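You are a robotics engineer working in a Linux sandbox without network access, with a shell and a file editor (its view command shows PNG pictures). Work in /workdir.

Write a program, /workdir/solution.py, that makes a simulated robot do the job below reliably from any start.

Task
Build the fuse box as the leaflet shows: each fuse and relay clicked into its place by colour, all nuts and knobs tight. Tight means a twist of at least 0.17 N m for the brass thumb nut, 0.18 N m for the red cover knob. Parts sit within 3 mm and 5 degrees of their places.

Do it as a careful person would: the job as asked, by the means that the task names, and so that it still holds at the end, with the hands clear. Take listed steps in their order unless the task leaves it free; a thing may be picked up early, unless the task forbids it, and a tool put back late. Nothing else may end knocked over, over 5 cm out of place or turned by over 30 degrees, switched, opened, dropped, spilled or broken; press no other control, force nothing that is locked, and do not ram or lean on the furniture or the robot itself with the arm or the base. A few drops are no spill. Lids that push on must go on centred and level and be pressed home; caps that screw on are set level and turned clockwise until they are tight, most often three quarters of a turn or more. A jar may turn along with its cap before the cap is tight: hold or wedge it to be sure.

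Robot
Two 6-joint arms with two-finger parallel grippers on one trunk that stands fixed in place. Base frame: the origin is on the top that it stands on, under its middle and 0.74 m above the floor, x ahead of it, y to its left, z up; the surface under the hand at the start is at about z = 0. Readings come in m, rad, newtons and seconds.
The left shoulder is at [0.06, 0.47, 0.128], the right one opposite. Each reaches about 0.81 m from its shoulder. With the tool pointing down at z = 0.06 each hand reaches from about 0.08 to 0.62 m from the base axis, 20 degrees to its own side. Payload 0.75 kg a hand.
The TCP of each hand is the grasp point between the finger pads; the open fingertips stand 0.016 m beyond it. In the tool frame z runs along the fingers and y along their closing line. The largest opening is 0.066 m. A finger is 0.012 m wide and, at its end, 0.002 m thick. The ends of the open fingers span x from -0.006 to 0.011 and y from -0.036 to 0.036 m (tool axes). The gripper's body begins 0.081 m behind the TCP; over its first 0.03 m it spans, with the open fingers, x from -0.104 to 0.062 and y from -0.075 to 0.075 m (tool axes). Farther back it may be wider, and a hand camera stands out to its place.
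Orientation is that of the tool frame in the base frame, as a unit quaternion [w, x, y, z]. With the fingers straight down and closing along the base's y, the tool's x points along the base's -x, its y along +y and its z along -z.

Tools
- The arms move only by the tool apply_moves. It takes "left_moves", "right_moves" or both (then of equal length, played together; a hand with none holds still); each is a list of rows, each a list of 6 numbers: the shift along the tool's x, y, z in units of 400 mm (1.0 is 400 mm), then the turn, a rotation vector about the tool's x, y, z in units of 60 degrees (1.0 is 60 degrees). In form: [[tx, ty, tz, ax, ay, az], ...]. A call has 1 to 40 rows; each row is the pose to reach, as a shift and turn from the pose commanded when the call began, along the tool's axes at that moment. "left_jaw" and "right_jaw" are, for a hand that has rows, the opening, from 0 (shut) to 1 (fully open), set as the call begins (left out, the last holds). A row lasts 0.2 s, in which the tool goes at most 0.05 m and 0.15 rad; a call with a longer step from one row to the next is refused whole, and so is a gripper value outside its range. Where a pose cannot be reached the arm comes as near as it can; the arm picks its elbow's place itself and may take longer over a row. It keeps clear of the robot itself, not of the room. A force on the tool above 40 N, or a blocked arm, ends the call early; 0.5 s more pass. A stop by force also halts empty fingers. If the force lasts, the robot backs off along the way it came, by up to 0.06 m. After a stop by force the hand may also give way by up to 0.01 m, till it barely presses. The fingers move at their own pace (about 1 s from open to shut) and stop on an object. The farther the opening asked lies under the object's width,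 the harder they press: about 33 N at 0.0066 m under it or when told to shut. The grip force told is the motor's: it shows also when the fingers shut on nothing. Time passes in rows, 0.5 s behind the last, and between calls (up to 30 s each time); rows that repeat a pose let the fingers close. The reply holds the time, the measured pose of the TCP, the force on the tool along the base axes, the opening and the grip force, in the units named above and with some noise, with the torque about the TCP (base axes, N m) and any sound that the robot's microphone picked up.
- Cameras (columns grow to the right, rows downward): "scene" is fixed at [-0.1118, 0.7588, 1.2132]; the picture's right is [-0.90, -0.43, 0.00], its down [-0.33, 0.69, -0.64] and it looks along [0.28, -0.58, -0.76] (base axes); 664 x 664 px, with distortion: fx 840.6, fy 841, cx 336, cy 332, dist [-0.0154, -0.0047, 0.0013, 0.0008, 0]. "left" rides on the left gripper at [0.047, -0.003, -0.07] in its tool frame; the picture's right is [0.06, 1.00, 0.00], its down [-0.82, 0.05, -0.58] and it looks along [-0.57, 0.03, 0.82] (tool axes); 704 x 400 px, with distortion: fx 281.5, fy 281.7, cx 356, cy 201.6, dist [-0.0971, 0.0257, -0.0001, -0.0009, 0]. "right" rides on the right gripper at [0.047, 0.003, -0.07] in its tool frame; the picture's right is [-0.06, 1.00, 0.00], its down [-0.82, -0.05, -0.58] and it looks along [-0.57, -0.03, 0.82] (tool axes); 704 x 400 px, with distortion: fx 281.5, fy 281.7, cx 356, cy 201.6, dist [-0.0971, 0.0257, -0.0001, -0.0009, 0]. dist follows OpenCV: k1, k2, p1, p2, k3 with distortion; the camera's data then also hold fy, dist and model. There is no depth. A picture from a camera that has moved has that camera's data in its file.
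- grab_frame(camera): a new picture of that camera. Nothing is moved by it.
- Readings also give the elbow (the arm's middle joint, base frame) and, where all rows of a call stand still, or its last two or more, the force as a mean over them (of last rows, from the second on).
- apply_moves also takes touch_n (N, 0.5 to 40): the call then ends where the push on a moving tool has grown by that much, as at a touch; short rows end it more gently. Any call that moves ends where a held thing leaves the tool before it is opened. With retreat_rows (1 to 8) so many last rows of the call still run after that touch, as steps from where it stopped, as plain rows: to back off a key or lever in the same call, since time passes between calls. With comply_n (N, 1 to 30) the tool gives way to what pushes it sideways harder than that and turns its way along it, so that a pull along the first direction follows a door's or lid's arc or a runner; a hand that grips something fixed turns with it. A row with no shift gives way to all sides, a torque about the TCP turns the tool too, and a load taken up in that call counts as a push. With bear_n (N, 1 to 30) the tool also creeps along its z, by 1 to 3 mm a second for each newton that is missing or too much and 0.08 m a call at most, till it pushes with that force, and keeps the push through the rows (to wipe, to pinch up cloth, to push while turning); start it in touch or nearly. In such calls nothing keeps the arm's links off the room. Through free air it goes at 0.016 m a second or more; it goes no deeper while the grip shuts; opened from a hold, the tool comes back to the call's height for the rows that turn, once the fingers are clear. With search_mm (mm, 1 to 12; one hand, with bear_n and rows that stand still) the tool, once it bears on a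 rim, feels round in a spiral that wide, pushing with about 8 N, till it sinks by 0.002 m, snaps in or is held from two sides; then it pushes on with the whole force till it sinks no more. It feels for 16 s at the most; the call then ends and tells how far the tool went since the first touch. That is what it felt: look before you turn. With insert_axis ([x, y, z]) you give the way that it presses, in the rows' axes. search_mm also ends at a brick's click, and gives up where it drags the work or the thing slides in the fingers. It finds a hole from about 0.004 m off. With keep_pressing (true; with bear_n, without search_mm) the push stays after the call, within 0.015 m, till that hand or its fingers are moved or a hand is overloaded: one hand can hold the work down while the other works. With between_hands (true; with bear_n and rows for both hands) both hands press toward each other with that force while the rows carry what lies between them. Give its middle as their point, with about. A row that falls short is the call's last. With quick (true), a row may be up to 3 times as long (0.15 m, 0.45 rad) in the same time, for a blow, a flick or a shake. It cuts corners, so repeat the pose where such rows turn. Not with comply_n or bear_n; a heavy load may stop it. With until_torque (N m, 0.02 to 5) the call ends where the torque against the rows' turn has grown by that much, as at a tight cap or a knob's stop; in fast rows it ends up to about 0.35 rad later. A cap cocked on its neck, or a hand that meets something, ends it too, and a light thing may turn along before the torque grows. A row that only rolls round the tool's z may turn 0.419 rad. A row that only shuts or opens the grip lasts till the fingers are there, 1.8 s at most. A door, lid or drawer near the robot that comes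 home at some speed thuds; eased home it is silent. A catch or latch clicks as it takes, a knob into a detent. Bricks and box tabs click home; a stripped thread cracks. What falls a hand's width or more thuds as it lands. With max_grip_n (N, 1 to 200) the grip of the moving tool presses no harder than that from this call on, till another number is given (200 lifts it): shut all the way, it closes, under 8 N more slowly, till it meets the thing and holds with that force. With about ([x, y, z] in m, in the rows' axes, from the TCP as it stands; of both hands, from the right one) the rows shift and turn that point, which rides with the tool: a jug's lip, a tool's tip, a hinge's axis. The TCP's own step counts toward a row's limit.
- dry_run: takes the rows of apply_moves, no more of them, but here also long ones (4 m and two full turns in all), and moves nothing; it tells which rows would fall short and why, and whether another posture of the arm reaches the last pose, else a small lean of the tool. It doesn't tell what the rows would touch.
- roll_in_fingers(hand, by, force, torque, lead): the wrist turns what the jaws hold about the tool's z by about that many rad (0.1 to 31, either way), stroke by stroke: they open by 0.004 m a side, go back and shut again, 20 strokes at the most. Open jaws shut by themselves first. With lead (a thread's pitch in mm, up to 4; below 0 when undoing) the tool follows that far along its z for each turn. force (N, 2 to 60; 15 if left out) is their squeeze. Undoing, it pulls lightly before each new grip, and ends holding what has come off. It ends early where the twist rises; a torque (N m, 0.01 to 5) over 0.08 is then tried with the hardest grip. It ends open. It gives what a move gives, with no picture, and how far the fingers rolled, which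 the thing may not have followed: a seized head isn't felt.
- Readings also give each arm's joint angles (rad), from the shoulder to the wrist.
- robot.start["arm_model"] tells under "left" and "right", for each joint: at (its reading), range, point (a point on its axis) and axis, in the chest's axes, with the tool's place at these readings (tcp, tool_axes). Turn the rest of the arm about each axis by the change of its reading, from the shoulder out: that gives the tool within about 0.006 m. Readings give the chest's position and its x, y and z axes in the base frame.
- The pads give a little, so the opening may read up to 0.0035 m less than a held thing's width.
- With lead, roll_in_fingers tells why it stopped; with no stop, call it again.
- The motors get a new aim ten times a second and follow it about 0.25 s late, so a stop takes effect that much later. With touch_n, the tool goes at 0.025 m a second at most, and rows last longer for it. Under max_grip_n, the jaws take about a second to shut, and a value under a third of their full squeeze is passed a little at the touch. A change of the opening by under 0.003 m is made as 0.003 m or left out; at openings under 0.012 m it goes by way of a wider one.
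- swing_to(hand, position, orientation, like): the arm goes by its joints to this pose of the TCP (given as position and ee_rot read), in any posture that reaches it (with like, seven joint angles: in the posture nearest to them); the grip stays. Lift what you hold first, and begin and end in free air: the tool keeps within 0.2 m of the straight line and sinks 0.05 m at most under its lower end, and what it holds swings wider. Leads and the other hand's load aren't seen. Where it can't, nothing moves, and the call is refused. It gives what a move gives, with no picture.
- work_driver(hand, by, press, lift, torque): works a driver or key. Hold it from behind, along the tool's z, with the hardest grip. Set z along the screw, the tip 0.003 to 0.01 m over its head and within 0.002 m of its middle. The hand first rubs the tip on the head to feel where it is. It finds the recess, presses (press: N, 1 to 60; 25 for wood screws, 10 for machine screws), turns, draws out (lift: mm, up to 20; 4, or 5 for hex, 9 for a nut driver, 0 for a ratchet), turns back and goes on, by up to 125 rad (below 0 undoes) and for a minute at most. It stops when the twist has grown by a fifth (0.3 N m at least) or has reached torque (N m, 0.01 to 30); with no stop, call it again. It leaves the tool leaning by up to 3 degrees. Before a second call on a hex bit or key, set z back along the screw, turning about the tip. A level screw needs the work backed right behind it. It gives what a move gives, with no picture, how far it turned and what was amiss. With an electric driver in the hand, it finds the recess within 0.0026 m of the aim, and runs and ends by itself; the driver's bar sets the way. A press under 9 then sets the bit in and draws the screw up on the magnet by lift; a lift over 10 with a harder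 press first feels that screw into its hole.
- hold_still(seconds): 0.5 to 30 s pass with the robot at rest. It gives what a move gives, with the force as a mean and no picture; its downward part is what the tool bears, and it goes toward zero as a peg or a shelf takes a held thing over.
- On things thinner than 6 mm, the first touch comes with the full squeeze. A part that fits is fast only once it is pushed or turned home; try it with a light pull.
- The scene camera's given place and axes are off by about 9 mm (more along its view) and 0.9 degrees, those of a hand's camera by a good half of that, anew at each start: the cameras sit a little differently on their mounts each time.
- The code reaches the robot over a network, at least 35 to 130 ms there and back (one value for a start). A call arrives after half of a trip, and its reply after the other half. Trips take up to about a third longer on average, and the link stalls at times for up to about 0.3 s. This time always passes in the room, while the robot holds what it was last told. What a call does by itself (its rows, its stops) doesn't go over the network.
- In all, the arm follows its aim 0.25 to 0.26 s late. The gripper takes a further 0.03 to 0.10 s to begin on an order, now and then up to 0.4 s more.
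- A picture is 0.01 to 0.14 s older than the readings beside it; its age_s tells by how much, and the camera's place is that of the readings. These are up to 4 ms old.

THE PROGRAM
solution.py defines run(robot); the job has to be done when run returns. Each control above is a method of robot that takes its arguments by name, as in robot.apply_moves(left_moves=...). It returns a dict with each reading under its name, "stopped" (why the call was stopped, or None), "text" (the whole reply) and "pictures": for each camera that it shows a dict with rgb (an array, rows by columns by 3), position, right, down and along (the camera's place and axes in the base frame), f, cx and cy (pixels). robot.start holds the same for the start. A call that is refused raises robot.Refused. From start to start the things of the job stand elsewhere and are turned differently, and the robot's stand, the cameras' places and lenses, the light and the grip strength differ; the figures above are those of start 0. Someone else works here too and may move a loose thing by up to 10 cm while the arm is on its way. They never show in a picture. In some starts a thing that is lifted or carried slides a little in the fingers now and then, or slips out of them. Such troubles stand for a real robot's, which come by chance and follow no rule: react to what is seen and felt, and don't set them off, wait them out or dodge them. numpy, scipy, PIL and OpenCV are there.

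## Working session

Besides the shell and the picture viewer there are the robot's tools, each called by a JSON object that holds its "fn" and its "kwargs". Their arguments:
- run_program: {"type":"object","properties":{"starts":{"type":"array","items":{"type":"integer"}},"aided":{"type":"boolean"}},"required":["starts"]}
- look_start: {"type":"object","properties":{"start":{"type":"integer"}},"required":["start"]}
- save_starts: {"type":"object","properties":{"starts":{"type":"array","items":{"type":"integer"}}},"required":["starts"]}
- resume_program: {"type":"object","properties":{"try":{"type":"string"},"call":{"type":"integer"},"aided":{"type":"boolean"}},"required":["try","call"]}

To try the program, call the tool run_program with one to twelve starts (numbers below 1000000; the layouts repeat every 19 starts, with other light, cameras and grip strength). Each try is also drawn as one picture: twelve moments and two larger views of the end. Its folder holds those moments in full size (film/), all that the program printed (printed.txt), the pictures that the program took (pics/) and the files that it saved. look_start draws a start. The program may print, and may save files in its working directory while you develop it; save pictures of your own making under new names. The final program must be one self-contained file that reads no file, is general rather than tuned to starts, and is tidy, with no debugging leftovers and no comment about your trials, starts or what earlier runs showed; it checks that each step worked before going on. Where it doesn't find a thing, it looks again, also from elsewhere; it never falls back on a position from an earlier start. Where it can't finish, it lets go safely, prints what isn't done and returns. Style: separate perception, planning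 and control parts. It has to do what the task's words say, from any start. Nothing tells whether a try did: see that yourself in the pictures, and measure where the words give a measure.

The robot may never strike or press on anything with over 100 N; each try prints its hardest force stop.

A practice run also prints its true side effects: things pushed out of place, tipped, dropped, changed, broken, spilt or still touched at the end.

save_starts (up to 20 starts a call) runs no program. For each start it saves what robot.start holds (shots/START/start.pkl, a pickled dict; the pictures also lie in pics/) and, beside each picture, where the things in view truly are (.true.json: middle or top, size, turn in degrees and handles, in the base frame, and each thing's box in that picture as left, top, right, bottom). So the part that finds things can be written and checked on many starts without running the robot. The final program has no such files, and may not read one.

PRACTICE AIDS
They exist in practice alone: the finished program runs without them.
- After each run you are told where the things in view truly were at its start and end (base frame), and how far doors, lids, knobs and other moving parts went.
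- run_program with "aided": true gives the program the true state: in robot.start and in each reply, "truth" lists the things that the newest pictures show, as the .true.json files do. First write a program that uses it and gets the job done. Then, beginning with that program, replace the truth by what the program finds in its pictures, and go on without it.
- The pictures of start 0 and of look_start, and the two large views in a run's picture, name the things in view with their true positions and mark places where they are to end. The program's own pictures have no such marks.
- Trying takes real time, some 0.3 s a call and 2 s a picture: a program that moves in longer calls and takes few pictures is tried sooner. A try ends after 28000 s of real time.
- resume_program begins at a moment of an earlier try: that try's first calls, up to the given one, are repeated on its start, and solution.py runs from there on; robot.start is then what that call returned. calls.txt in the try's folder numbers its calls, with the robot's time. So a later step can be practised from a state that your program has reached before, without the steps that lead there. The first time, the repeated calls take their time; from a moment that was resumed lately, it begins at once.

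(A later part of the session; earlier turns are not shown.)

```bash
cd /workdir; cat src/f_*.py src/g_p*.py
```

```text
# ======================================================================================
# Control
# ======================================================================================

ROW_UNITS = np.repeat([0.4, 60 * DEG], 3)
ROW_LIMITS = 0.049, 0.147
ROW_TIME = 0.2
ROWS_PER_CALL = 40


class Setback(Exception):
    """A step did not go as planned."""


def reading_of(reply, side):
    w, x, y, z = reply[side + "_ee_rot"]
    return frame(reply[side + "_position"], Rotation.from_quat([x, y, z, w]).as_matrix())


def steps_for(start, goal, length, angle):
    difference = gap(start, goal)
    return max(np.linalg.norm(difference[:3]) / length, np.linalg.norm(difference[3:]) / angle)


class Arm:
    """Moves one arm in true coordinates and takes pictures with its camera."""

    def __init__(self, robot, side):
        start = robot.start
        chest = frame(start["chest position"], np.transpose(start["chest axes"]))
        self.robot, self.side = robot, side
        self.chain = Chain(start["arm_model"][side], chest)
        self.clicks = 0
        self.read(start)
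        self.commanded, self.out_of_step = self.reading, False
        self.mount = inverse(self.reading) @ View(start["pictures"][side]).pose

    def read(self, reply):
        self.reply = reply  #DEV
        self.reading = reading_of(reply, self.side)
        angles = np.array(reply[self.side + "_joint angles"])[self.chain.used]
        self.joints = self.chain.refined(angles, self.reading)
        self.opening = reply[self.side + "_width"]
        self.stopped = reply.get("stopped")
        self.clicks += any(sound in str(reply.get("heard")) for sound in ("snap", "click"))

    @property
    def pose(self):
        return self.chain.truly(self.joints)[0]

    @property
    def rolled(self):
        return self.chain.sense * self.joints[5]

    def look(self):
        view = View(self.robot.grab_frame(camera=self.side)["pictures"][self.side])
        view.joints, view.opening = self.joints, self.opening
        self.orient(view)
        keep(self, view)  #DEV
        return view

    def orient(self, view):
        """Sets a picture's pose by the present calibration."""
        view.hand = self.chain.truly(view.joints)[0]
        view.pose = view.hand @ self.mount
        hide_fingers(view)

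    def swing(self, joints):
        """Goes to these joint readings through free air; the commanded pose is known after it."""
        aim = self.chain.forward(joints - self.chain.lag(joints)[0])[0]
        x, y, z, w = Rotation.from_matrix(aim[:3, :3]).as_quat().tolist()
        posture = np.zeros(7)
        posture[self.chain.used] = joints
        self.read(self.robot.swing_to(hand=self.side, position=origin(aim).tolist(),
                                      orientation=[w, x, y, z], like=posture.tolist()))
        self.commanded, self.out_of_step = aim, False

    def play(self, rows, opening=None, **options):
        """One call with shifts and turns from the commanded pose."""
        options[self.side + "_moves"] = (np.array(rows) / ROW_UNITS).tolist()
        if opening is not None:
            options[self.side + "_jaw"] = float(np.clip(opening / WIDEST, 0, 1))
        self.read(self.robot.apply_moves(**options))
        self.commanded = self.reading if self.stopped else self.commanded @ twist(rows[-1])
        self.out_of_step |= bool(self.stopped)

    def send(self, aims, opening=None):
        rows = [self.commanded]
        for aim in aims:
            start, count = rows[-1], int(steps_for(rows[-1], aim, *ROW_LIMITS)) + 1
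            rows += [between(start, aim, (index + 1) / count) for index in range(count)]
        for first in range(1, len(rows), ROWS_PER_CALL):
            self.play([untwist(inverse(self.commanded) @ row)
                       for row in rows[first:first + ROWS_PER_CALL]], opening)
            if self.stopped:
                raise Setback(self.stopped)

    def track(self, goals, speed):
        """Joint readings along straight lines through the goals, easing off at the end."""
        poses = [self.pose]
        for goal in goals:
            start = poses[-1]
            count = int(max(steps_for(start, goal, speed * ROW_TIME, 0.13),
                            abs(self.chain.swivel(start, goal)) / 0.13) + 0.999)
            poses += [self.chain.between(start, goal, (index + 1) / count) for index in range(count)]
        poses = poses[:-1] or poses
        poses += [between(poses[-1], goals[-1], share) for share in (0.6, 0.9, 1)]
        path = [self.joints]
        for pose in poses[1:]:
            path.append(self.chain.solve(pose, path[-1]))
            if path[-1] is None:
                raise Setback("it is out of the arm's reach")
        return path

    def move(self, *goals, speed=0.18, opening=None, push=0.0):
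        """Follows straight lines, aiming ahead of sag and friction; ends pushing down so hard."""
        path, aims, sense = self.track(goals, speed), [], np.zeros(6)
        for index, joints in enumerate(path[1:]):
            sag, friction = self.chain.lag(joints)
            sense = np.clip(sense + (joints - path[index]) / 0.0008, -1, 1)
            aims.append(joints - sag + friction * sense)
        if push:
            strain = self.chain.strain(joints, -push * Z)
            strain += friction * np.clip(strain / 0.002, -1, 1)
            aims += [joints - sag + strain * share for share in (0.5, 0.7, 0.85, 1, 1)]
        else:
            aims += [aims[-1], aims[-1], joints - sag]
        self.send([self.chain.forward(aim)[0] for aim in aims], opening)
        moved(self, path, sense, goals[-1], push)  #DEV

    def nudge(self, change):
        """Turns some joints a little while friction holds the others."""
        sag, friction = self.chain.lag(self.joints)
        before = self.joints  #DEV
        rest = self.joints + change - sag
        aims = [rest + friction * np.sign(change)] * 3 + [rest]
        self.send([self.chain.forward(aim)[0] for aim in aims])
        nudged(self, before, change)  #DEV

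    def slopes(self, point):
        """How a point that rides with the tool moves and swivels with each joint."""
        pose, jacobian = self.chain.truly(self.joints)
        return np.vstack([jacobian[:3] + np.cross(jacobian[3:].T, pose[:3, :3] @ point).T, jacobian[5]])

    def settle(self, goal, point, within, height_within=0.8 * MM):
        """Brings a point that rides with the tool exactly to where it is at the goal."""
        if steps_for(self.pose, goal, 5 * MM, 1.3 * DEG) > 1:
            self.move(goal, speed=0.05)
        for _ in range(8):
            miss = np.r_[carry(goal, point) - carry(self.pose, point), gap(self.pose, goal)[5]]
            slopes = self.slopes(point)
            used = [0 if abs(unit(slopes[:3, 0]) @ miss[:3]) > 1.3 * MM else 3, 1, 4, 5]
            wanted = np.linalg.solve(slopes[:, used], miss)
            levers = np.r_[np.linalg.norm(slopes[:3, used[:3]], axis=0), 0.07]
            needed = abs(wanted) * levers > [within, height_within, within, within]
            if not needed.any():
                break
            change, before = np.zeros(6), self.joints
            change[used] = wanted * needed
            self.nudge(change)
            self.chain.learn(change, self.joints - before)
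        note('    settled', _, (carry(self.pose, point) - carry(goal, point)) * 1000, self.chain.extra_lag.ravel() * 1000)  #DEV

    def lower(self, point, by):
        """Lowers a riding point by the shoulder alone; gives how far it sank."""
        before = carry(self.pose, point)[2]
        self.nudge(-np.eye(6)[1] * by / self.slopes(point)[2, 1])
        return before - carry(self.pose, point)[2]

    def dip(self, goal, point, below, within, above=3.5 * MM):
        """Lowers a riding point exactly through its place at the goal."""
        slope = self.slopes(point)[:3, 1]
        self.settle(frame(slope / slope[2] * above) @ goal, point, within, 0.4 * above)
        self.lower(point, (carry(self.pose, point) - carry(goal, point))[2] + below)

    def sink(self, point, height):
        """Lowers a riding point in gentle steps; tells whether it got down to the height."""
        for _ in range(5):
            if carry(self.pose, point)[2] < height or self.lower(point, 3.5 * MM) < MM:
                break
        return carry(self.pose, point)[2] < height

    def roll(self, angle, speed, **options):
        """Turns the wrist alone; gives how far it went and whether a twist stopped it."""
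        count, before = min(int(abs(angle) / speed / ROW_TIME) + 1, ROWS_PER_CALL), self.rolled
        self.play([np.eye(6)[5] * angle * (index + 1) / count for index in range(count)], **options)
        outcome = self.rolled - before, "torque" in str(self.stopped)
        if self.stopped:
            self.nudge(np.zeros(6))
        return outcome

    def open_to(self, opening):
        self.send([self.commanded] * 2, opening)

    def holds(self, kind):
        return abs(self.opening + MM - kind.size[1]) < 3.5 * MM


# ======================================================================================
# Planning
# ======================================================================================


@dataclass(eq=False)
class Part:
    kind: Kind
    pose: np.ndarray  # where it last lay
    seat: np.ndarray = None  # its pose in the box's frame, once it is there
    astray: bool = False  # it has to be searched for
    clicked: bool = False


@dataclass
class Bench:
    """What is known of the work place."""
    fixtures: dict = field(default_factory=dict)
    parts: list = field(default_factory=list)

    @property
    def box(self):
        return self.fixtures["box"]

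    def pose_of(self, part):
        return part.pose if part.seat is None else self.box @ part.seat

    def loose(self, kind):
        return [part for part in self.parts if part.kind is kind and part.seat is None]

    def floor_at(self, point):
        """The height of the table or of the fixture under a point."""
        bodies = [FIXTURES[name][0].moved(levelled(pose, 0)) for name, pose in self.fixtures.items()]
        return max((body.size[2] for body in bodies if body.distance([np.r_[point[:2], MM]]) < 0),
                   default=0.0)

    def solids(self, without=None):
        fixed = [solid.moved(pose) for name, pose in self.fixtures.items() for solid in FIXTURES[name]]
        return TRUNK + fixed + [solid for part in self.parts if part is not without
                                for solid in solids_of(part.kind, self.pose_of(part))]


def reaches(arm, hand, ease=0.0):
    clear = clearance(carry(hand, gripper_points(WIDEST)), TRUNK) > 10 * MM
    return clear and arm.chain.ease(hand) > ease


def skyline(points, solids, margin):
    """The height of whatever stands under each point or within a margin of it."""
    tops = np.zeros(len(points))
    for solid in solids:
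        heights = solid.points()[:, 2]
        near = solid.distance(points * [1, 1, 0] + heights.mean() * Z) < margin
        tops[near] = np.maximum(tops[near], heights.max())
    return tops


def route(arm, goal, load, solids, margin=10 * MM):
    """Waypoints up, across and down that keep the points riding with the tool clear."""
    shares = np.linspace(0, 1, 2 * int(steps_for(arm.pose, goal, 0.032, 0.12)) + 3)
    straight = [arm.chain.between(arm.pose, goal, share) for share in shares]
    for bulge in np.arange(0, 0.11, 0.015):
        passed = [shift(x=bulge * min(1, 4 * share, 4 - 4 * share)) @ pose
                  for share, pose in zip(shares, straight)]
        sweep = np.vstack([carry(pose, load) for pose in passed])
        if clearance(sweep + 0.3 * Z, [POLE]) > margin:
            break
    tops = skyline(sweep, [solid for solid in solids if solid is not POLE], margin)
    rises = (tops + margin - sweep[:, 2]).reshape(len(passed), -1).max(1)
    lowest = np.array([pose[2, 3] for pose in passed])
    heights = np.maximum(lowest, maximum_filter1d(lowest + rises, 5))
    heights = np.minimum(np.maximum.accumulate(heights), np.maximum.accumulate(heights[::-1])[::-1])
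    waypoints = []
    for pose, rise in list(zip(passed, heights - lowest))[::2]:
        while rise > 0 and arm.chain.ease(shift(z=rise) @ pose) < -0.1:
            rise = max(0, rise - 5 * MM)
        waypoints.append(shift(z=rise) @ pose)
    return waypoints + [goal]


def viewpoint(arm, point, heading, distance, lean=0.0):
    """A pose within reach from which the camera sees the point between the fingertips."""
    sight = origin(arm.mount) + unit(FINGERTIP - origin(arm.mount)) * distance
    outwards = wrapped(arm.chain.bearing(point) - heading)
    for share, raised in ((0, 0), (0, 10), (0, 20), (0.25, 0), (0.5, 20), (1, 20), (1, 35), (1, 50)):
        hand = hand_pose((0, 0, 0), heading + share * outwards, lean - raised * DEG)
        hand = frame(point - carry(hand, sight)) @ hand
        if reaches(arm, hand):
            return hand
    raise Setback("it is too far away to be seen")


def tip_for(kind):
    return ROLL_TIP if kind.shape == "nut" else FINGERTIP


def grip_on(kind, pose, heading, lean=0.0):
    """The hand's pose with its fingertips on a part."""
    hand = hand_pose((0, 0, 0), heading, lean)
    tips = carry(pose, (kind.height - kind.grip_depth) * Z)
    return frame(tips - carry(hand, tip_for(kind))) @ hand


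def grips_on(arm, kind, pose, heading, lean, ease=0.0):
    """The grips from which the arm can lift a part; only a round one may change its heading much."""
    if kind.round and tilt_of(pose) > 15 * DEG:
        headings = np.arctan2(pose[1, 2], pose[0, 2]) + np.array([0, np.pi])
    elif kind.round:
        headings = heading + np.arange(0, 360, 15) * DEG
    else:
        headings = [yaw_of(alike(pose, heading))]
    lift = shift(z=POST_SIZE[2] + 15 * MM - pose[2, 3])
    grips = (grip_on(kind, pose, way, lean) for way in headings)
    return (grip for grip in grips if reaches(arm, grip, ease) and reaches(arm, lift @ grip))


def can_take(arm, part, heading, lean=0.0):
    return next(grips_on(arm, part.kind, part.pose, heading, lean, 0.05), None) is not None


def roomiest_grip(arm, part, heading, lean, solids):
    """The grip on a part that leaves the fingers most room, and the opening to come with."""
    choices = []
    for grip, play in product(grips_on(arm, part.kind, part.pose, heading, lean), mm(10, 7, 4.5)):
        opening = part.kind.size[1] + play
        points = carry(shift(z=2 * MM) @ grip, gripper_points(opening))
        room = min(clearance(points, solids), 2 * MM) + play / 5
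        choices.append((room / MM - 0.3 * abs(wrapped(heading_of(grip) - heading)), grip, opening))
    if not choices:
        raise Setback(f"the {part.kind.name} is out of reach")
    return max(choices, key=lambda choice: choice[0])[1:]


@dataclass
class Way:
    """Which arm mounts a part, how it leans, and the part's pose in the box's frame."""
    arm: Arm
    lean: float
    seat: np.ndarray


def best_way(arms, step, part, box):
    """The way with least lean and stretch, and without a change of hands if it can be."""
    choices = []
    leans = [0] if step.kind.round else -np.arange(0, 41, 4) * DEG
    can_be_passed = step.kind.shape not in ("block", "cover")
    for arm, (rank, facing) in product(arms, enumerate(step.facings)):
        seat = level(*step.seat, facing * DEG)
        heading, mounted = yaw_of(box @ seat), Part(step.kind, box @ seat)
        stretch = np.linalg.norm(origin(mounted.pose) - arm.chain.shoulder)
        wound = abs(wrapped(heading - arm.chain.bearing(origin(mounted.pose))))
        for lean in leans:
            grip = grip_on(step.kind, mounted.pose, heading, lean)
            if reaches(arm, grip, 0.05) and can_take(arm, mounted, heading, lean):
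                direct = can_take(arm, part, heading, lean)
                if direct or can_be_passed:
                    cost = 10 * (stretch - lean) + 0.2 * rank + (wound > 2.4) + (not direct)
                    choices.append((cost, Way(arm, lean, seat)))
                    break
    if not choices:
        raise Setback("neither arm reaches both the part and its place")
    return min(choices, key=lambda choice: choice[0])[1]


def meeting_place(arms, solids):
    """The freest spot on the table that both arms reach."""
    spots = np.array(list(product(np.arange(0.1, 0.4, 0.01), np.arange(-0.11, 0.115, 0.01), [0.003])))
    room = np.min([solid.distance(spots) - min(solid.size[2], 0.1) * 0.7 for solid in solids], 0)
    stretch = np.max([np.linalg.norm((spots - arm.chain.shoulder)[:, :2], axis=1) for arm in arms], 0)
    for spot in spots[np.argsort(0.3 * stretch - np.minimum(room, 0.05))] * [1, 1, 0]:
        if all(can_take(arm, Part(MAIN_FUSE, frame(spot + 8 * MM * unit(spot - arm.chain.shoulder))), 0.0)
               for arm in arms):
            return spot
    raise Setback("the arms have no place in common")


def next_probe(misses):
    """Where a hole most likely is, from the aim, when it was not at these offsets."""
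    spots = np.array(list(product(*[np.arange(-12, 13) * 0.2 * MM] * 2, [0.0])))
    odds = np.exp(-np.linalg.norm(spots * [1, 1.3, 1], axis=1) / (0.7 * MM))
    for miss in misses:
        odds *= 1 - 0.9 * np.exp(-(np.linalg.norm((spots - miss)[:, :2], axis=1) / (0.8 * MM)) ** 4)
    return spots[odds.argmax()]


def hang_ups(step):
    """Poses, from its seat, of a part that is caught on the tip of a stud or post."""
    poses = [shift(z=step.entry), shift(z=step.entry / 2)]
    if step.kind.span:
        holes = shift(z=LID_SIZE[2] if step.kind is COVER else STRAP_FOOT)
        poses += [poses[1] @ holes @ turn(Y, side * step.entry / 2 / step.kind.span) @ inverse(holes)
                  for side in (-1, 1)]
    return poses


def stroke_range(arm):
    """Between which angles the wrist can roll from where it is, clear of the trunk."""
    points, ends = gripper_points(WIDEST), []
    for sense, limit in zip((-1, 1), arm.chain.limits[5]):
        by = 0.0
        while sense * (limit - arm.rolled - by) > 0.2 and clearance(
                carry(arm.pose @ turn(Z, by + 0.1 * sense), points), TRUNK) > 10 * MM:
            by += 0.1 * sense
        ends.append(by)
    return ends
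```

```bash
cd /workdir; cat src/g_z*.py src/h_*.py
```

```text
# ======================================================================================
# The job: handling
# ======================================================================================


def pinched(kind, in_tool):
    """The pose in the tool's frame that a part takes between the shut fingers."""
    pitch = np.arctan2(in_tool[0, 2], in_tool[2, 2])
    return frame(origin(in_tool) * [1, 0, 1]) @ turn(Y, pitch)


class Hands:
    """The two arms, of which one at a time works in the middle, and the part that it holds."""

    def __init__(self, robot, bench):
        self.arms = self.left, self.right = Arm(robot, "left"), Arm(robot, "right")
        self.bench, self.working = bench, None
        self.part = self.hold = None  # the held part and its pose in the tool's frame

    def home(self, arm):
        return hand_pose(arm.chain.shoulder * [1, 0.94, 0] + [0.31, 0, 0.2], 0, 0.35)

    def begin(self):
        for arm in sorted(self.arms, key=lambda arm: abs(arm.reading[1, 3])):
            arm.swing(arm.chain.solve(shift(z=0.03) @ self.home(arm)))

    def park(self):
        if self.working:
            self.travel(self.working, self.home(self.working))
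            self.working = None

    def travel(self, arm, goal, opening=WIDEST):
        """Takes a hand to the goal above everything on the way; an empty one opens so far."""
        if self.working is not arm:
            self.park()
        self.working = arm
        if self.part:
            opening = None
            load = np.vstack([gripper_points(arm.opening), points_of(self.part.kind, self.hold)])
        else:
            load = gripper_points(max(opening, arm.opening))
        arm.move(*route(arm, goal, load, self.bench.solids(self.part)), opening=opening)

    @property
    def held_pose(self):
        return self.working.pose @ self.hold

    def hand_for(self, pose):
        """The hand's pose that puts the held part there."""
        return pose @ inverse(self.hold)

    def correct_depth(self, rise):
        """Takes the held part to be so much higher, on the camera's same line of sight."""
        sight = origin(self.hold) - origin(self.working.mount)
        self.hold = frame(sight * rise / (self.working.pose[2, :3] @ sight)) @ self.hold

    def grasp(self, arm, part, grip, opening):
        kind = part.kind
        self.travel(arm, shift(z=kind.grip_depth + 12 * MM) @ grip, opening)
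        arm.dip(grip, tip_for(kind), 2 * MM if kind is WASHER else 0, within=0.8 * MM)
        lying = part.pose
        if kind is WASHER and lying[2, 3] < self.bench.floor_at(origin(lying)) + 3 * MM:
            arm.sink(FINGERTIP, lying[2, 3] - 8 * MM)
            lying = levelled(lying, carry(arm.pose, FINGERTIP)[2])
        arm.open_to(0)
        note('  grasp', kind.name, 'tips', (carry(arm.pose, tip_for(kind)) - carry(grip, tip_for(kind))) * 1000, 'w', arm.opening, arm.reply[arm.side + '_grip_force'])  #DEV
        if not arm.holds(kind):
            arm.open_to(opening)
            raise Setback(f"the fingers missed the {kind.name}")
        self.part, self.hold = part, pinched(kind, inverse(arm.pose) @ lying)
        arm.move(shift(z=18 * MM) @ arm.pose, speed=0.04)

    def set_down(self, pose):
        """Lays the held part on the surface under this pose."""
        arm, part = self.working, self.part
        hand = self.hand_for(pose)
        if part.kind is not COVER:
            hand = frame(origin(pose), hand_pose((0, 0, 0), yaw_of(pose))[:3, :3])
        lowest = min(points_of(part.kind, hand @ self.hold)[:, 2].min(), carry(hand, FINGERTIP)[2])
        hand = shift(z=pose[2, 3] - lowest) @ hand
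        self.travel(arm, shift(z=15 * MM) @ hand)
        arm.move(hand, speed=0.04)
        self.let_go()
        part.pose = levelled(part.pose, pose[2, 3])

    def let_go(self, seat=None, play=8 * MM):
        part, self.part = self.part, None
        part.pose, part.seat = self.held_pose, seat
        self.working.open_to(part.kind.size[1] + play)

    def withdraw(self):
        """Lifts the hand straight up over everything."""
        arm = self.working
        rise = max(POST_SIZE[2] + 8 * MM - carry(arm.pose, FINGERTIP)[2], 0)
        arm.move(shift(z=rise + 5 * MM) @ arm.pose, speed=0.1)
        if arm.out_of_step:
            arm.swing(arm.joints)

    def notice_loss(self):
        if self.part and not self.working.holds(self.part.kind):
            self.part.pose, self.part.astray = levelled(self.held_pose, 0), True
            self.part = None


# ======================================================================================
# The job: looking round
# ======================================================================================

FULL_TURN = np.arange(0, 360, 3) * DEG
HALF_TURN = FULL_TURN[:60]
LANDMARKS = {"box": box_model, "rack": rack_model, "tray": tray_model, "cover": model_of(COVER)}


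def find_landmark(view, name, scales=(1.0,)):
    """The best fit of a large thing anywhere below the camera."""
    middle, span = carry(view.hand, -0.04 * X) * [1, 1, 0], 0.24
    if name == "box":
        guesses = propose_box(view, middle, span, FULL_TURN, scales)
    elif name == "cover":
        guesses = propose_cover(view, middle, span, HALF_TURN, scales)
    else:
        size = RACK_SIZE if name == "rack" else TRAY_SIZE
        guesses = [guess @ turn(Z, angle) for angle in (0, np.pi)
                   for guess in propose_plate(view, size, middle, span, HALF_TURN, scales)]
    return best_fit([view], LANDMARKS[name], guesses, spread_of(3, 6, 2.5, 2))


def is_sure(fit):
    return fit.share > 0.7 and fit.matched > 85


class Lookout:
    """Finds the things of the job with the hands' cameras and keeps the arms calibrated."""

    def __init__(self, bench, hands):
        self.bench, self.hands, self.sightings, self.places = bench, hands, [], {}

    def find_camera(self, arm):
        views, home = [], self.hands.home(arm)
        for index in range(9):
            aside = shift(-0.015 * index, -0.04 * index * home[1, 3], -0.04)
            self.hands.travel(arm, aside @ home, WIDEST / (1 + index % 2))
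            views.append(arm.look())
            mount = find_mount(views, arm.mount) if len(views) > 2 else None
            if mount is not None:
                note(arm.side, 'mount', untwist(inverse(arm.mount) @ mount) * 1000, origin(mount) * 1000)  #DEV
                arm.mount = mount
                return
        raise Setback(f"the {arm.side} camera does not show its fingers")

    def view_of(self, arm, point, heading, distance, lean=0.0):
        hand, solids = viewpoint(arm, point, heading, distance, lean), self.bench.solids(self.hands.part)
        while clearance(carry(hand, gripper_points(WIDEST)), solids) < 6 * MM:
            hand = shift(z=10 * MM) @ hand
        self.hands.travel(arm, hand)
        return arm.look()

    def record(self, arm, view, name, fit):
        pose = alike(fit.pose, yaw_of(self.bench.box)) if name in ("cover", "tray") else fit.pose
        doubt = spread_of(0.5, 3, 0.6, 0.3) if name == "tray" else spread_of(0.2, 0.2, 0.06, 0.06)
        self.sightings.append(Sighting(arm.chain, view.joints, name, inverse(view.hand) @ pose,
                                       fit.covariance + np.diag(doubt ** 2)))
        self.places = calibrate(self.sightings)
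        self.bench.fixtures.update({name: self.places[name] for name in FIXTURES if name in self.places})
        note('sight', arm.side, name, P6(fit.pose), round(fit.matched), round(fit.share, 2), 'chi', calibrate.last.std().round(2))  #DEV

    def seek(self, arm, name, distances):
        """Looks over the arm's half of the table until the thing is seen."""
        side = np.sign(arm.chain.shoulder[1])
        for x, y in product((0.27, 0.37, 0.17), distances):
            view = self.view_of(arm, np.array([x, side * y, 0]), -side * np.pi / 2, 0.29, 0.35)
            fit = find_landmark(view, name, (0.92, 0.96, 1, 1.04, 1.08))
            if is_sure(fit):
                return self.record(arm, view, name, fit)
            note('not seen', name, P6(fit.pose), round(fit.matched), round(fit.share, 2))  #DEV
        raise Setback(f"the {name} was not found")

    def circle_round(self, arm, name, stances):
        """Views a large thing from several sides, which also calibrates the arm."""
        views, side = [], np.sign(arm.chain.shoulder[1])
        for heading, lean, distance in stances:
            view = self.view_of(arm, origin(self.places[name]), -side * heading * DEG, distance, lean * DEG)
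            fit = fit_model([view], LANDMARKS[name], self.places[name], spread_of(4, 4, 1.5, 1.5))
            if not is_sure(fit):
                fit = find_landmark(view, name, (0.92, 0.96, 1, 1.04, 1.08))
            if is_sure(fit):
                self.record(arm, view, name, fit)
            else: note('missed', name, P6(fit.pose), round(fit.matched), round(fit.share, 2))  #DEV
            views.append(view)
        for view in views:
            arm.orient(view)
        return views

    def survey_right(self):
        arm = self.hands.right
        self.find_camera(arm)
        self.seek(arm, "box", (0.13, 0.25, 0.02))
        self.circle_round(arm, "box", ((170, 10, 0.24), (90, 0, 0.22), (20, 25, 0.24), (-40, 0, 0.24)))
        self.seek(arm, "rack", (0.42, 0.3, 0.55))
        views = self.circle_round(arm, "rack", ((0, 20, 0.26), (-60, 10, 0.22), (90, 0, 0.2)))
        rack = self.bench.fixtures["rack"]
        for slots, family in ((FUSE_SLOTS, FUSES), (RELAY_SLOTS, RELAYS)):
            kinds = [step.kind for step in STEPS if step.kind in family.values()]
            poses = [rack @ frame(slot) for slot in slots]
            self.bench.parts += map(Part, sort_by_colour(views, poses, kinds), poses)
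        note([p.kind.name for p in self.bench.parts])  #DEV

    def survey_left(self):
        arm = self.hands.left
        self.find_camera(arm)
        self.circle_round(arm, "box", ((90, 10, 0.27), (130, 0, 0.23), (50, 0, 0.23)))
        self.seek(arm, "cover", (0.2, 0.32, 0.08))
        self.circle_round(arm, "cover", ((170, 15, 0.25), (-50, 0, 0.25)))
        self.bench.parts.append(Part(COVER, self.places["cover"]))
        self.seek(arm, "tray", (0.2, 0.32, 0.08))
        views = self.circle_round(arm, "tray", ((-60, 0, 0.23), (0, 20, 0.25), (150, 10, 0.22), (90, 20, 0.21)))
        for kind, count in ((MAIN_FUSE, 1), (KNOB, 2), (NUT, 2), (WASHER, 2)):
            for pose in self.discover(views, kind, origin(self.bench.fixtures["tray"]))[:count]:
                self.bench.parts.append(Part(kind, pose))
                note(kind.name, P6(pose))  #DEV

    def discover(self, views, kind, middle, astray=None):
        """Poses of the parts of a kind in sight, other than those that are known; best first."""
        floors = 0.0, TRAY_SIZE[2], RACK_SIZE[2], BOX_TOP
        if kind is WASHER:
            guesses = [guess for view, floor in product(views, floors)
                       for guess in propose_washers(view, np.r_[middle[:2], floor], 0.14)]
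        elif kind.hue:
            guesses = [level(*view.point_at(pixel, floor + 0.6 * kind.height)[:2], floor, yaw * DEG)
                       for view in views for pixel in coloured_spots(view, kind) for floor in floors
                       for yaw in ([0] if kind.round else range(0, 180, 20))]
        else:
            guesses = []
        guesses = [guess for guess in guesses if abs(self.bench.floor_at(origin(guess)) - guess[2, 3]) < MM]
        if kind is WASHER:
            guesses += washers_at_pegs(self.bench.fixtures["tray"])
        spread = spread_of(2, 0.6, 2 if kind is WASHER else 0.5, 6)
        fits = [fit_model(views, model_of(kind), guess, spread) for guess in guesses]
        known = [self.bench.pose_of(part) for part in self.bench.parts
                 if part is not astray and part.kind is not COVER]
        found = []
        for fit in sorted(fits, key=lambda fit: -fit.matched * fit.share):
            if fit.share > 0.68 and fit.matched > 28 and all(apart(fit.pose, other) > 12 * MM for other in known + found):
                found.append(fit.pose)
                note('   discovered', kind.name, P6(fit.pose), round(fit.matched), round(fit.share, 2))  #DEV
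        return found

    def nearest_arm(self, point):
        return min(self.hands.arms, key=lambda arm: np.linalg.norm(point - arm.chain.shoulder))

    def search(self, part):
        """Looks for a part round where it was last."""
        for offset in np.vstack([np.zeros(3), 0.11 * spokes(5)]):
            middle = np.clip(origin(part.pose) + offset, [0.12, -0.6, 0], [0.44, 0.6, 0])
            arm = self.nearest_arm(middle)
            views = [self.view_of(arm, middle, arm.chain.bearing(middle) + swivel * DEG, 0.22, 15 * DEG)
                     for swivel in (-45, 45)]
            if part.kind is COVER:
                found = [fit.pose for fit in (find_landmark(view, "cover") for view in views) if is_sure(fit)]
            else:
                found = self.discover(views, part.kind, middle, part)
            if found:
                part.pose, part.astray = found[0], False
                return
        raise Setback(f"the {part.kind.name} was not found")

    def locate(self, arm, part, heading):
        """Takes a close look at a loose part and updates its pose."""
        kind = part.kind
        headings = [heading + 50 * DEG, heading] if tilt_of(part.pose) > 15 * DEG else [heading]
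        distance = 0.19 if kind is COVER else 0.135
        views = [self.view_of(arm, carry(part.pose, kind.height * Z), way, distance, 10 * DEG) for way in headings]
        spread = spread_of(2, 0.4 if kind.shape in ("block", "washer") else 1.2, 3 if len(views) > 1 else 0.3, 2)
        guesses = [frame(offset) @ part.pose for offset in (np.zeros(3), *4 * MM * spokes(5))]
        fit = best_fit(views, model_of(kind), guesses, spread)
        note('locate', kind.name, P6(fit.pose), gap(part.pose, fit.pose)[:3] * 1000, round(fit.matched), round(fit.share, 2))  #DEV
        if fit.share < 0.5 or fit.matched < 20:
            part.astray = True
            raise Setback(f"the {kind.name} is not where it was")
        part.pose = fit.pose

    def see_hold(self, view):
        """Updates how the held part sits in the fingers."""
        if self.hands.part.kind is COVER:
            view.hide_glare()
        fit = fit_held(view, self.hands.part.kind, self.hands.hold)
        note('  hold', P6(inverse(view.hand @ self.hands.hold) @ fit.pose), round(fit.matched), round(fit.share, 2))  #DEV
        if fit.share < 0.35:
            raise Setback("it does not show in the fingers")
        self.hands.hold = inverse(view.hand) @ fit.pose

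    def assembly(self, view):
        mounted = [(part.kind, part.seat) for part in self.bench.parts if part.seat is not None]
        held = [(self.hands.part.kind, inverse(self.bench.box) @ view.hand @ self.hands.hold)] if self.hands.part else []
        if any(kind is COVER for kind, _ in mounted + held):
            view.hide_glare()
        return assembly_model(mounted, held)

    def see_box(self, view):
        """Updates the box's pose from a close picture."""
        fit = fit_model([view], self.assembly(view), levelled(self.bench.box, 0), spread_of(1.8, 0.5, 0.2, 0.6))
        note('  box', P6(fit.pose), P6(inverse(self.bench.box) @ fit.pose)[[0, 1, 5]], round(fit.matched), round(fit.share, 2))  #DEV
        if fit.share > 0.5 and fit.matched > 20:
            self.bench.fixtures["box"] = fit.pose
            return True
        return False

    def find_box(self, arm):
        """Looks for the box from farther off."""
        for swivel in (0, 50, -50):
            middle = origin(self.bench.box)
            view = self.view_of(arm, middle, arm.chain.bearing(middle) + swivel * DEG, 0.29, 15 * DEG)
            guesses = [self.bench.box, *propose_box(view, middle, 0.15, FULL_TURN, [1.0])]
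            fit = best_fit([view], self.assembly(view), guesses, spread_of(4, 1, 0.4, 2))
            note('  find box', P6(fit.pose), round(fit.matched), round(fit.share, 2))  #DEV
            if fit.share > 0.6 and fit.matched > 70:
                self.bench.fixtures["box"] = fit.pose
                return
        raise Setback("the box was not found")

    def see_on_box(self, arm, kind, seats):
        """Near which of these poses in the box's frame a part shows best; None if it does not."""
        best, view = Fit(None), arm.look()
        for swivel in (60, -120, None):
            if not self.see_box(view):
                self.find_box(arm)
            fit = best_fit([view], model_of(kind), [self.bench.box @ seat for seat in seats], spread_of(0.6, 1.5, 1, 1))
            note('  seated?', kind.name, P6(inverse(self.bench.box @ seats[0]) @ fit.pose), round(fit.matched), round(fit.share, 2))  #DEV
            if fit.share > max(best.share, 0.5):
                best = replace(fit, pose=inverse(self.bench.box) @ fit.pose)
            if best.share > 0.68 or swivel is None:
                return best.pose
            view = self.view_of(arm, origin(self.bench.box @ seats[0]), heading_of(arm.pose) + swivel * DEG,
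                                0.16 + kind.span)
```

```bash
cd /workdir; cat src/i_*.py; cat dev/hooks.py; cat exp/e6.py; cat dev/build.sh dev/cp.sh dev/lg.sh dev/ed.py
```

```text
# ======================================================================================
# The job: building the box
# ======================================================================================

ATTEMPTS = 6
PROBES = 7  # places tried for a hole, before aiming anew
PRESSES = 23, 29, 33, 36  # N
SNUG, TIGHT = 0.12, 0.21  # N m


class Fitter:
    """Fetches, mounts and fastens the parts."""

    def __init__(self, robot):
        self.troubles = Setback, robot.Refused
        self.bench = Bench()
        self.hands = Hands(robot, self.bench)
        self.lookout = Lookout(self.bench, self.hands)

    def complete(self, step):
        part = self.bench.loose(step.kind)[0]
        for _ in range(ATTEMPTS):
            try:
                return self.perform(step, part)
            except self.troubles as trouble:
                print(f"{step}: {trouble}")
                note('SETBACK', step, trouble); checkpoint(self, 'setback')  #DEV
                with suppress(*self.troubles):
                    self.recover()
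        raise Setback(f"gave up on {step}")

    def recover(self):
        self.hands.notice_loss()
        arm = self.hands.working
        if not self.hands.part and arm.opening < 0.5 * WIDEST:
            arm.open_to(arm.opening + 6 * MM)
        self.hands.withdraw()

    def perform(self, step, part):
        self.hands.notice_loss()
        if part.seat is None and not self.hands.part:
            self.fetch(step, part)
        if part.seat is None:
            self.mount(step)
        if step.kind.shape == "nut":
            self.screw(step, part)
        self.hands.withdraw()
        if not part.clicked:
            self.check(step, part, 8 * MM if step.kind.shape == "block" else 3 * MM)
        if not part.clicked and step.kind.shape == "block":
            self.press_home(part)

    def check(self, step, part, within):
        """Makes sure that a part shows where it was put."""
        seats = [part.seat, *(self.way.seat @ pose for pose in hang_ups(step))]
        seen = self.lookout.see_on_box(self.way.arm, part.kind, seats)
        if seen is None or steps_for(part.seat, seen, within, 5 * DEG) > 1:
            part.pose, part.astray = self.bench.box @ (part.seat if seen is None else seen), seen is None
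            part.seat = None
            raise Setback("it does not show in its place")

    def fetch(self, step, part):
        """Gets a part into the hand that will mount it, by way of the table if need be."""
        if part.astray:
            self.lookout.search(part)
        way = self.way = best_way(self.hands.arms, step, part, self.bench.box)
        note('STEP', step, way.arm.side, np.degrees(way.lean), np.degrees(yaw_of(way.seat)))  #DEV
        heading = yaw_of(self.bench.box @ way.seat)
        if not can_take(way.arm, part, heading, way.lean):
            self.take(next(arm for arm in self.hands.arms if arm is not way.arm), part, heading, 0.0)
            self.lay_aside()
        self.take(way.arm, part, heading, way.lean)

    def take(self, arm, part, heading, lean):
        if part.kind.round:
            bearing = arm.chain.bearing(origin(part.pose))
            heading = bearing + (np.clip(wrapped(heading - bearing), -1, 1) if arm is self.way.arm else 0)
        grip, _ = roomiest_grip(arm, part, heading, lean, self.bench.solids(part))
        self.lookout.locate(arm, part, heading_of(grip))
        self.hands.grasp(arm, part, *roomiest_grip(arm, part, heading_of(grip), lean, self.bench.solids(part)))

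    def lay_aside(self):
        part = self.hands.part
        if part.kind is COVER:
            self.hands.set_down(alike(part.pose, yaw_of(self.hands.held_pose)))
        else:
            self.hands.set_down(frame(meeting_place(self.hands.arms, self.bench.solids(part))))
        self.hands.withdraw()

    def over_seat(self, height, offset=(0, 0, 0)):
        """The hand's pose that holds the part so high over its seat."""
        return self.hands.hand_for(self.bench.box @ self.way.seat @ shift(*offset[:2], height))

    def from_seat(self):
        """The held part's pose in the frame of its seat."""
        return inverse(self.bench.box @ self.way.seat) @ self.hands.held_pose

    def height(self):
        return self.from_seat()[2, 3]

    def see_both(self):
        """Sees the held part and the box in one picture; tells whether it is over its place."""
        view = self.way.arm.look()
        self.lookout.see_hold(view)
        return self.lookout.see_box(view) and apart(self.from_seat(), shift()) < 4 * MM

    def take_aim(self, step):
        kind = step.kind
        hover = 1.2 * kind.size[0] if kind.round else 47 * MM if kind is COVER else 12 * MM
        for attempt in range(4):
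            self.hands.travel(self.way.arm, self.over_seat(step.entry + hover))
            if self.see_both():
                return
            if attempt == 1:
                self.lookout.find_box(self.way.arm)
        raise Setback("its place does not show")

    def mount(self, step):
        self.take_aim(step)
        misses = []
        while not self.enters(step, next_probe(misses)):
            misses.append(origin(self.from_seat()))
            note('   miss', P6(self.from_seat()), self.way.arm.reply[self.way.arm.side + '_contact_force'])  #DEV
            if len(misses) == PROBES or self.height() > step.entry + 3 * MM:
                if step.kind.shape != "block":
                    self.lay_aside()
                raise Setback("it does not go in")
        note('   in', P6(self.from_seat()), self.way.arm.reply[self.way.arm.side + '_contact_force'])  #DEV
        arm, part, seat = self.way.arm, self.hands.part, self.way.seat
        if step.kind.shape == "block":
            part.clicked = self.press(self.over_seat(0))
        elif step.kind.shape == "nut":
            seat = seat @ shift(z=self.height())
        else:
            arm.move(self.over_seat(MM), speed=0.03)
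            note('   down', P6(self.from_seat()), self.way.arm.reply[self.way.arm.side + '_contact_force'])  #DEV
        self.hands.let_go(seat)

    def enters(self, step, offset):
        """Lowers the part a little; tells whether it sank rather than stood on a rim."""
        arm, kind = self.way.arm, step.kind
        point = carry(self.hands.hold, LID_SIZE[2] * Z * (kind is COVER))
        arm.dip(self.over_seat(step.entry, offset), point, 3 * MM, 0.4 * MM, above=3 * MM + 0.03 * kind.span)
        note('    dipped', P6(self.from_seat()), arm.reply[arm.side + '_contact_force'])  #DEV
        sunk = arm.sink(point, carry(arm.pose, point)[2] + step.entry - self.height() - 3.5 * MM - 0.02 * kind.span)
        if sunk and not self.see_both():
            raise Setback("it is off its place")
        if kind.shape == "nut":
            note('    sunk', sunk, P6(self.from_seat()))  #DEV
            arm.move(self.over_seat(self.height() - 2 * MM * sunk, offset), push=4)
            arm.roll(min(1.0, stroke_range(arm)[1]), 1.0, until_torque=SNUG)
            return self.height() < step.entry - 3 * MM
        top = self.height() + kind.span * abs(self.from_seat()[2, 0])
        if sunk and top < step.entry - 2 * MM:
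            return True
        if not kind.span:
            self.hands.correct_depth(np.clip(0.5 * (step.entry - top), -MM, MM))
        return False

    def press(self, home):
        """Pushes down harder and harder, till something clicks or the hand is at this pose."""
        arm, clicks = self.way.arm, self.way.arm.clicks
        for force in PRESSES:
            with suppress(Setback):
                arm.move(shift(z=arm.pose[2, 3] - home[2, 3] - MM) @ home, push=force)
            note('    press', force, arm.reply[arm.side + '_contact_force'], gap(home, arm.pose)[:3] * 1000)  #DEV
            if arm.clicks > clicks or arm.pose[2, 3] < home[2, 3] + MM:
                break
        arm.nudge(np.zeros(6))
        return arm.clicks > clicks

    def press_home(self, part):
        """Presses on a plugged part's top with the shut fingers."""
        arm = self.way.arm
        seat = self.bench.pose_of(part)
        touch = shift(z=part.kind.grip_depth) @ grip_on(part.kind, seat, yaw_of(seat), self.way.lean)
        self.hands.travel(arm, shift(z=20 * MM) @ touch, opening=8 * MM)
        arm.dip(shift(z=10 * MM) @ touch, FINGERTIP, 6 * MM, within=0.6 * MM)
        part.clicked = self.press(touch)
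        proud = arm.pose[2, 3] - touch[2, 3]
        self.hands.withdraw()
        if not part.clicked and proud > 1.5 * MM:
            raise Setback("it does not click in")

    def regrip(self, step, part):
        """Opens, winds the wrist back and takes the nut again; gives the room for a stroke."""
        arm, kind = self.way.arm, part.kind
        arm.open_to(kind.size[1] + 7 * MM)
        nut = self.bench.pose_of(part)
        if steps_for(arm.pose, grip_on(kind, nut, heading_of(arm.pose)), 8 * MM, 8 * DEG) > 1:
            self.hands.travel(arm, shift(z=15 * MM) @ grip_on(kind, nut, yaw_of(nut)), kind.size[1] + 7 * MM)
        arm.roll(stroke_range(arm)[0], 2.0)
        view = arm.look()
        self.lookout.see_box(view)
        fit = fit_model([view], model_of(kind), self.bench.pose_of(part), spread_of(1, 0.3, 0.3, 1))
        note('  nut', P6(inverse(self.bench.pose_of(part)) @ fit.pose), round(fit.share, 2))  #DEV
        if fit.share < 0.4:
            self.hands.withdraw()
            self.check(step, part, 5 * MM)
            self.hands.travel(arm, grip_on(kind, self.bench.pose_of(part), heading_of(view.hand)), kind.size[1] + 7 * MM)
        nut = levelled(fit.pose) if fit.share > 0.55 else self.bench.pose_of(part)
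        arm.settle(grip_on(kind, nut, heading_of(arm.pose)), ROLL_TIP, within=0.6 * MM)
        arm.open_to(0)
        if not arm.holds(kind):
            raise Setback("the fingers missed it")
        return stroke_range(arm)[1]

    def screw(self, step, part):
        """Runs a nut or knob down, stroke by stroke, till it resists the twist that is asked."""
        arm, room = self.way.arm, 0.0
        while part.seat[2, 3] > step.seat[2] - 4 * MM:
            if room < 0.8:
                room = self.regrip(step, part)
            near_seat = part.seat[2, 3] < step.seat[2] + 1.3 * step.kind.pitch
            turned, snug = arm.roll(room, 0.9 if near_seat else 2.0, until_torque=SNUG)
            room -= turned
            part.seat = part.seat @ shift(z=-step.kind.pitch * max(turned, 0.5) / (2 * np.pi))
            note('  stroke', round(turned, 2), 'z', round(part.seat[2, 3] * 1000, 1), 'tips', carry(inverse(self.bench.pose_of(part)), carry(arm.pose, ROLL_TIP)) * 1000, arm.reply[arm.side + '_moment'], arm.opening)  #DEV
            if snug:
                if room < 0.8 or not arm.holds(step.kind):
                    room = self.regrip(step, part)
                turned, tight = arm.roll(0.7, 0.2, until_torque=TIGHT)
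                note('  tighten', round(turned, 3), tight)  #DEV
                room -= turned
                if tight:
                    part.seat = self.way.seat
                    return arm.open_to(step.kind.size[1] + 7 * MM)
        raise Setback("it does not get tight")

    def leave(self):
        """Lays down what is held and takes the hands away."""
        with suppress(*self.troubles):
            self.hands.notice_loss()
            if self.hands.part:
                self.lay_aside()
        with suppress(*self.troubles):
            self.hands.park()


def run(robot):
    fitter, left_to_do = Fitter(robot), list(STEPS)
    try:
        fitter.hands.begin()
        fitter.lookout.survey_right()
        fitter.lookout.survey_left()
        while left_to_do:
            fitter.complete(left_to_do[0])
            left_to_do.pop(0)
    except fitter.troubles as trouble:
        print(f"Stopped: {trouble}")
    fitter.leave()
    print("Not done: " + ", ".join(map(str, left_to_do)) if left_to_do else "The fuse box is built.")


import sys, pickle, time, os, traceback
np.set_printoptions(precision=2, suppress=True, linewidth=200)
DEV = dict(log=None, calls=0, pics=0, views=[], moves=[], time=0)
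def P6(p): return np.r_[origin(p)*1000, np.degrees(untwist(inverse(levelled(p))@p)[3:5]), np.degrees(yaw_of(p))].round(1)
def note(*a):
    if DEV['log'] is None: DEV['log'] = open('log.txt', 'w', buffering=1)
    print(f"[{DEV['calls']}|p{DEV['pics']}|{DEV['time']:.0f}s]", *a, file=DEV['log'])
def keep(arm, view):
    view.index = DEV['pics']
    with open('views.pkl', 'ab') as f: pickle.dump(dict(index=DEV['pics'], side=arm.side, joints=view.joints, opening=view.opening, hand=view.hand, pose=view.pose, mount=arm.mount, call=DEV['calls']), f)
def moved(arm, path, sense, goal, push):
    with open('moves.pkl', 'ab') as f: pickle.dump(dict(side=arm.side, start=path[0], goal=path[-1], sense=sense, got=arm.joints, miss=gap(goal, arm.pose), push=push, call=DEV['calls'], J=arm.chain.forward(path[-1])[1], n=len(path)), f)
def nudged(arm, before, change):
    with open('nudges.pkl', 'ab') as f: pickle.dump(dict(side=arm.side, before=before, change=change, got=arm.joints, call=DEV['calls'], lag=arm.chain.lag(before), off=arm.out_of_step, opening=arm.opening, J=arm.slopes(FINGERTIP)), f)
KNOWN = ('left', 'right', 'taken', 'chest', 'text', 'time', 'stopped', 'truth', 'pictures', 'stops so far', 'arm_model')
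class Spy:
    def __init__(s, robot): s._r = robot; s.start = robot.start; s.Refused = robot.Refused; s.truth = robot.start.get('truth')
    def __getattr__(s, name):
        def call(**kw):
            try: r = getattr(s._r, name)(**kw)
            except s.Refused as e: note('REFUSED', name, e); raise
            DEV['calls'] += 1; DEV['time'] = r.get('time', DEV['time'])
            if r.get('pictures'): DEV['pics'] += 1
            if r.get('truth') and r.get('pictures'):
                s.truth = r['truth']
                with open('truth.pkl', 'ab') as f: pickle.dump((DEV['calls'], DEV['pics'], s.truth), f)
            extra = {k: v for k, v in r.items() if not k.startswith(KNOWN)}
            if extra or r.get('stopped'): note('   <', name, r.get('stopped'), extra)
            return r
        return call
def _register():
    import types
    m = types.ModuleType(Bench.__module__); m.__dict__.update(globals()); sys.modules[Bench.__module__] = m
    return {k.name: k for k in [*FUSES.values(), *RELAYS.values(), MAIN_FUSE, WASHER, NUT, KNOB, COVER]}
def checkpoint(job, name):
    _register()
    class P(pickle.Pickler):
        def persistent_id(s, o): return o.name if isinstance(o, Kind) else 'robot' if isinstance(o, Spy) else 'Refused' if o is getattr(job, 'troubles', (0, 0))[1] and o != 0 else None
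    with open(f"cp_{DEV['calls']}.pkl", 'wb') as f: P(f).dump(job)
    note('CHECKPOINT', DEV['calls'], name)
def restore(robot, data, call):
    import io, base64
    kinds = _register(); DEV['calls'] = call
    class U(pickle.Unpickler):
        def persistent_load(s, i): return robot.Refused if i == 'Refused' else kinds.get(i, robot)
    return U(io.BytesIO(base64.b64decode(data))).load()
def run(robot):
    robot = Spy(robot); F = Fitter(robot)
    things = robot.start['truth']; things = things['things'] if isinstance(things, dict) else things
    yaw = round([t for t in things if t['name'] == 'fuse box body'][0]['yaw'])
    todo = {0: STEPS[:5], 1: STEPS[5:17], 2: STEPS[17:]}[{-63: 0, -101: 0, -70: 0, -97: 1, -90: 1, -94: 1, -115: 1, -102: 1, -81: 2, -75: 2, -105: 2, -77: 2}.get(yaw, 1)]
    try:
        F.hands.begin(); F.lookout.survey_right()
        if todo[0].kind.shape != 'block': F.lookout.survey_left()
        for step in todo:
            checkpoint(F, str(step)); F.complete(step)
            if DEV['time'] > 900: break
    except F.troubles as e: note('STOPPED', e)
    except Exception: note('CRASH', traceback.format_exc())
    F.leave(); note('END')
ATTEMPTS = 3
#!/bin/sh
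# build.sh [script]: with a script, a practice build; without, the final file
cd /workdir
if [ -n "$1" ]; then cat src/*.py dev/hooks.py "$@" > solution.py
else cat src/*.py | grep -v '#DEV' > solution.py; fi
python3 -m py_compile solution.py
#!/bin/sh
# cp.sh run call script : build a script that resumes from a checkpoint (CP, CP_CALL)
cd /workdir; echo "CP='$(base64 -w0 runs/$1/cp_$2.pkl)'; CP_CALL=$2" > tmp/cp.py; dev/build.sh tmp/cp.py $3
#!/bin/sh
# lg.sh run from to [exclude]
sed -n "/$2/,/${3:-END}/p" /workdir/runs/*$1/log.txt | grep -vE "CHECKPOINT|settled${4:+|$4}" | sed -E 's/  +/ /g; s/\[ /[/g; s/ \]/]/g; s/\|[0-9]+s\]/]/; s/; the commanded pose is now the measured one//; s/apply_moves//; s/\{\}//; s/stopped in row//; s/the torque grew by the amount asked/TQ/' | cut -c1-150
def sub(path, old, new, count=1):
    import glob
    path = glob.glob('/workdir/src/' + path + '*')[0] if '/' not in path else '/workdir/' + path
    s = open(path).read(); assert old in s, (path, old); open(path, 'w').write(s.replace(old, new, count))

def swap(prefix, start, end, new):
    import glob
    path = glob.glob('/workdir/src/' + prefix + '*')[0]
    s = open(path).read(); a = s.index(start); b = s.index(end, a + 1) if end else len(s)
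    open(path, 'w').write(s[:a] + new + s[b:])
```

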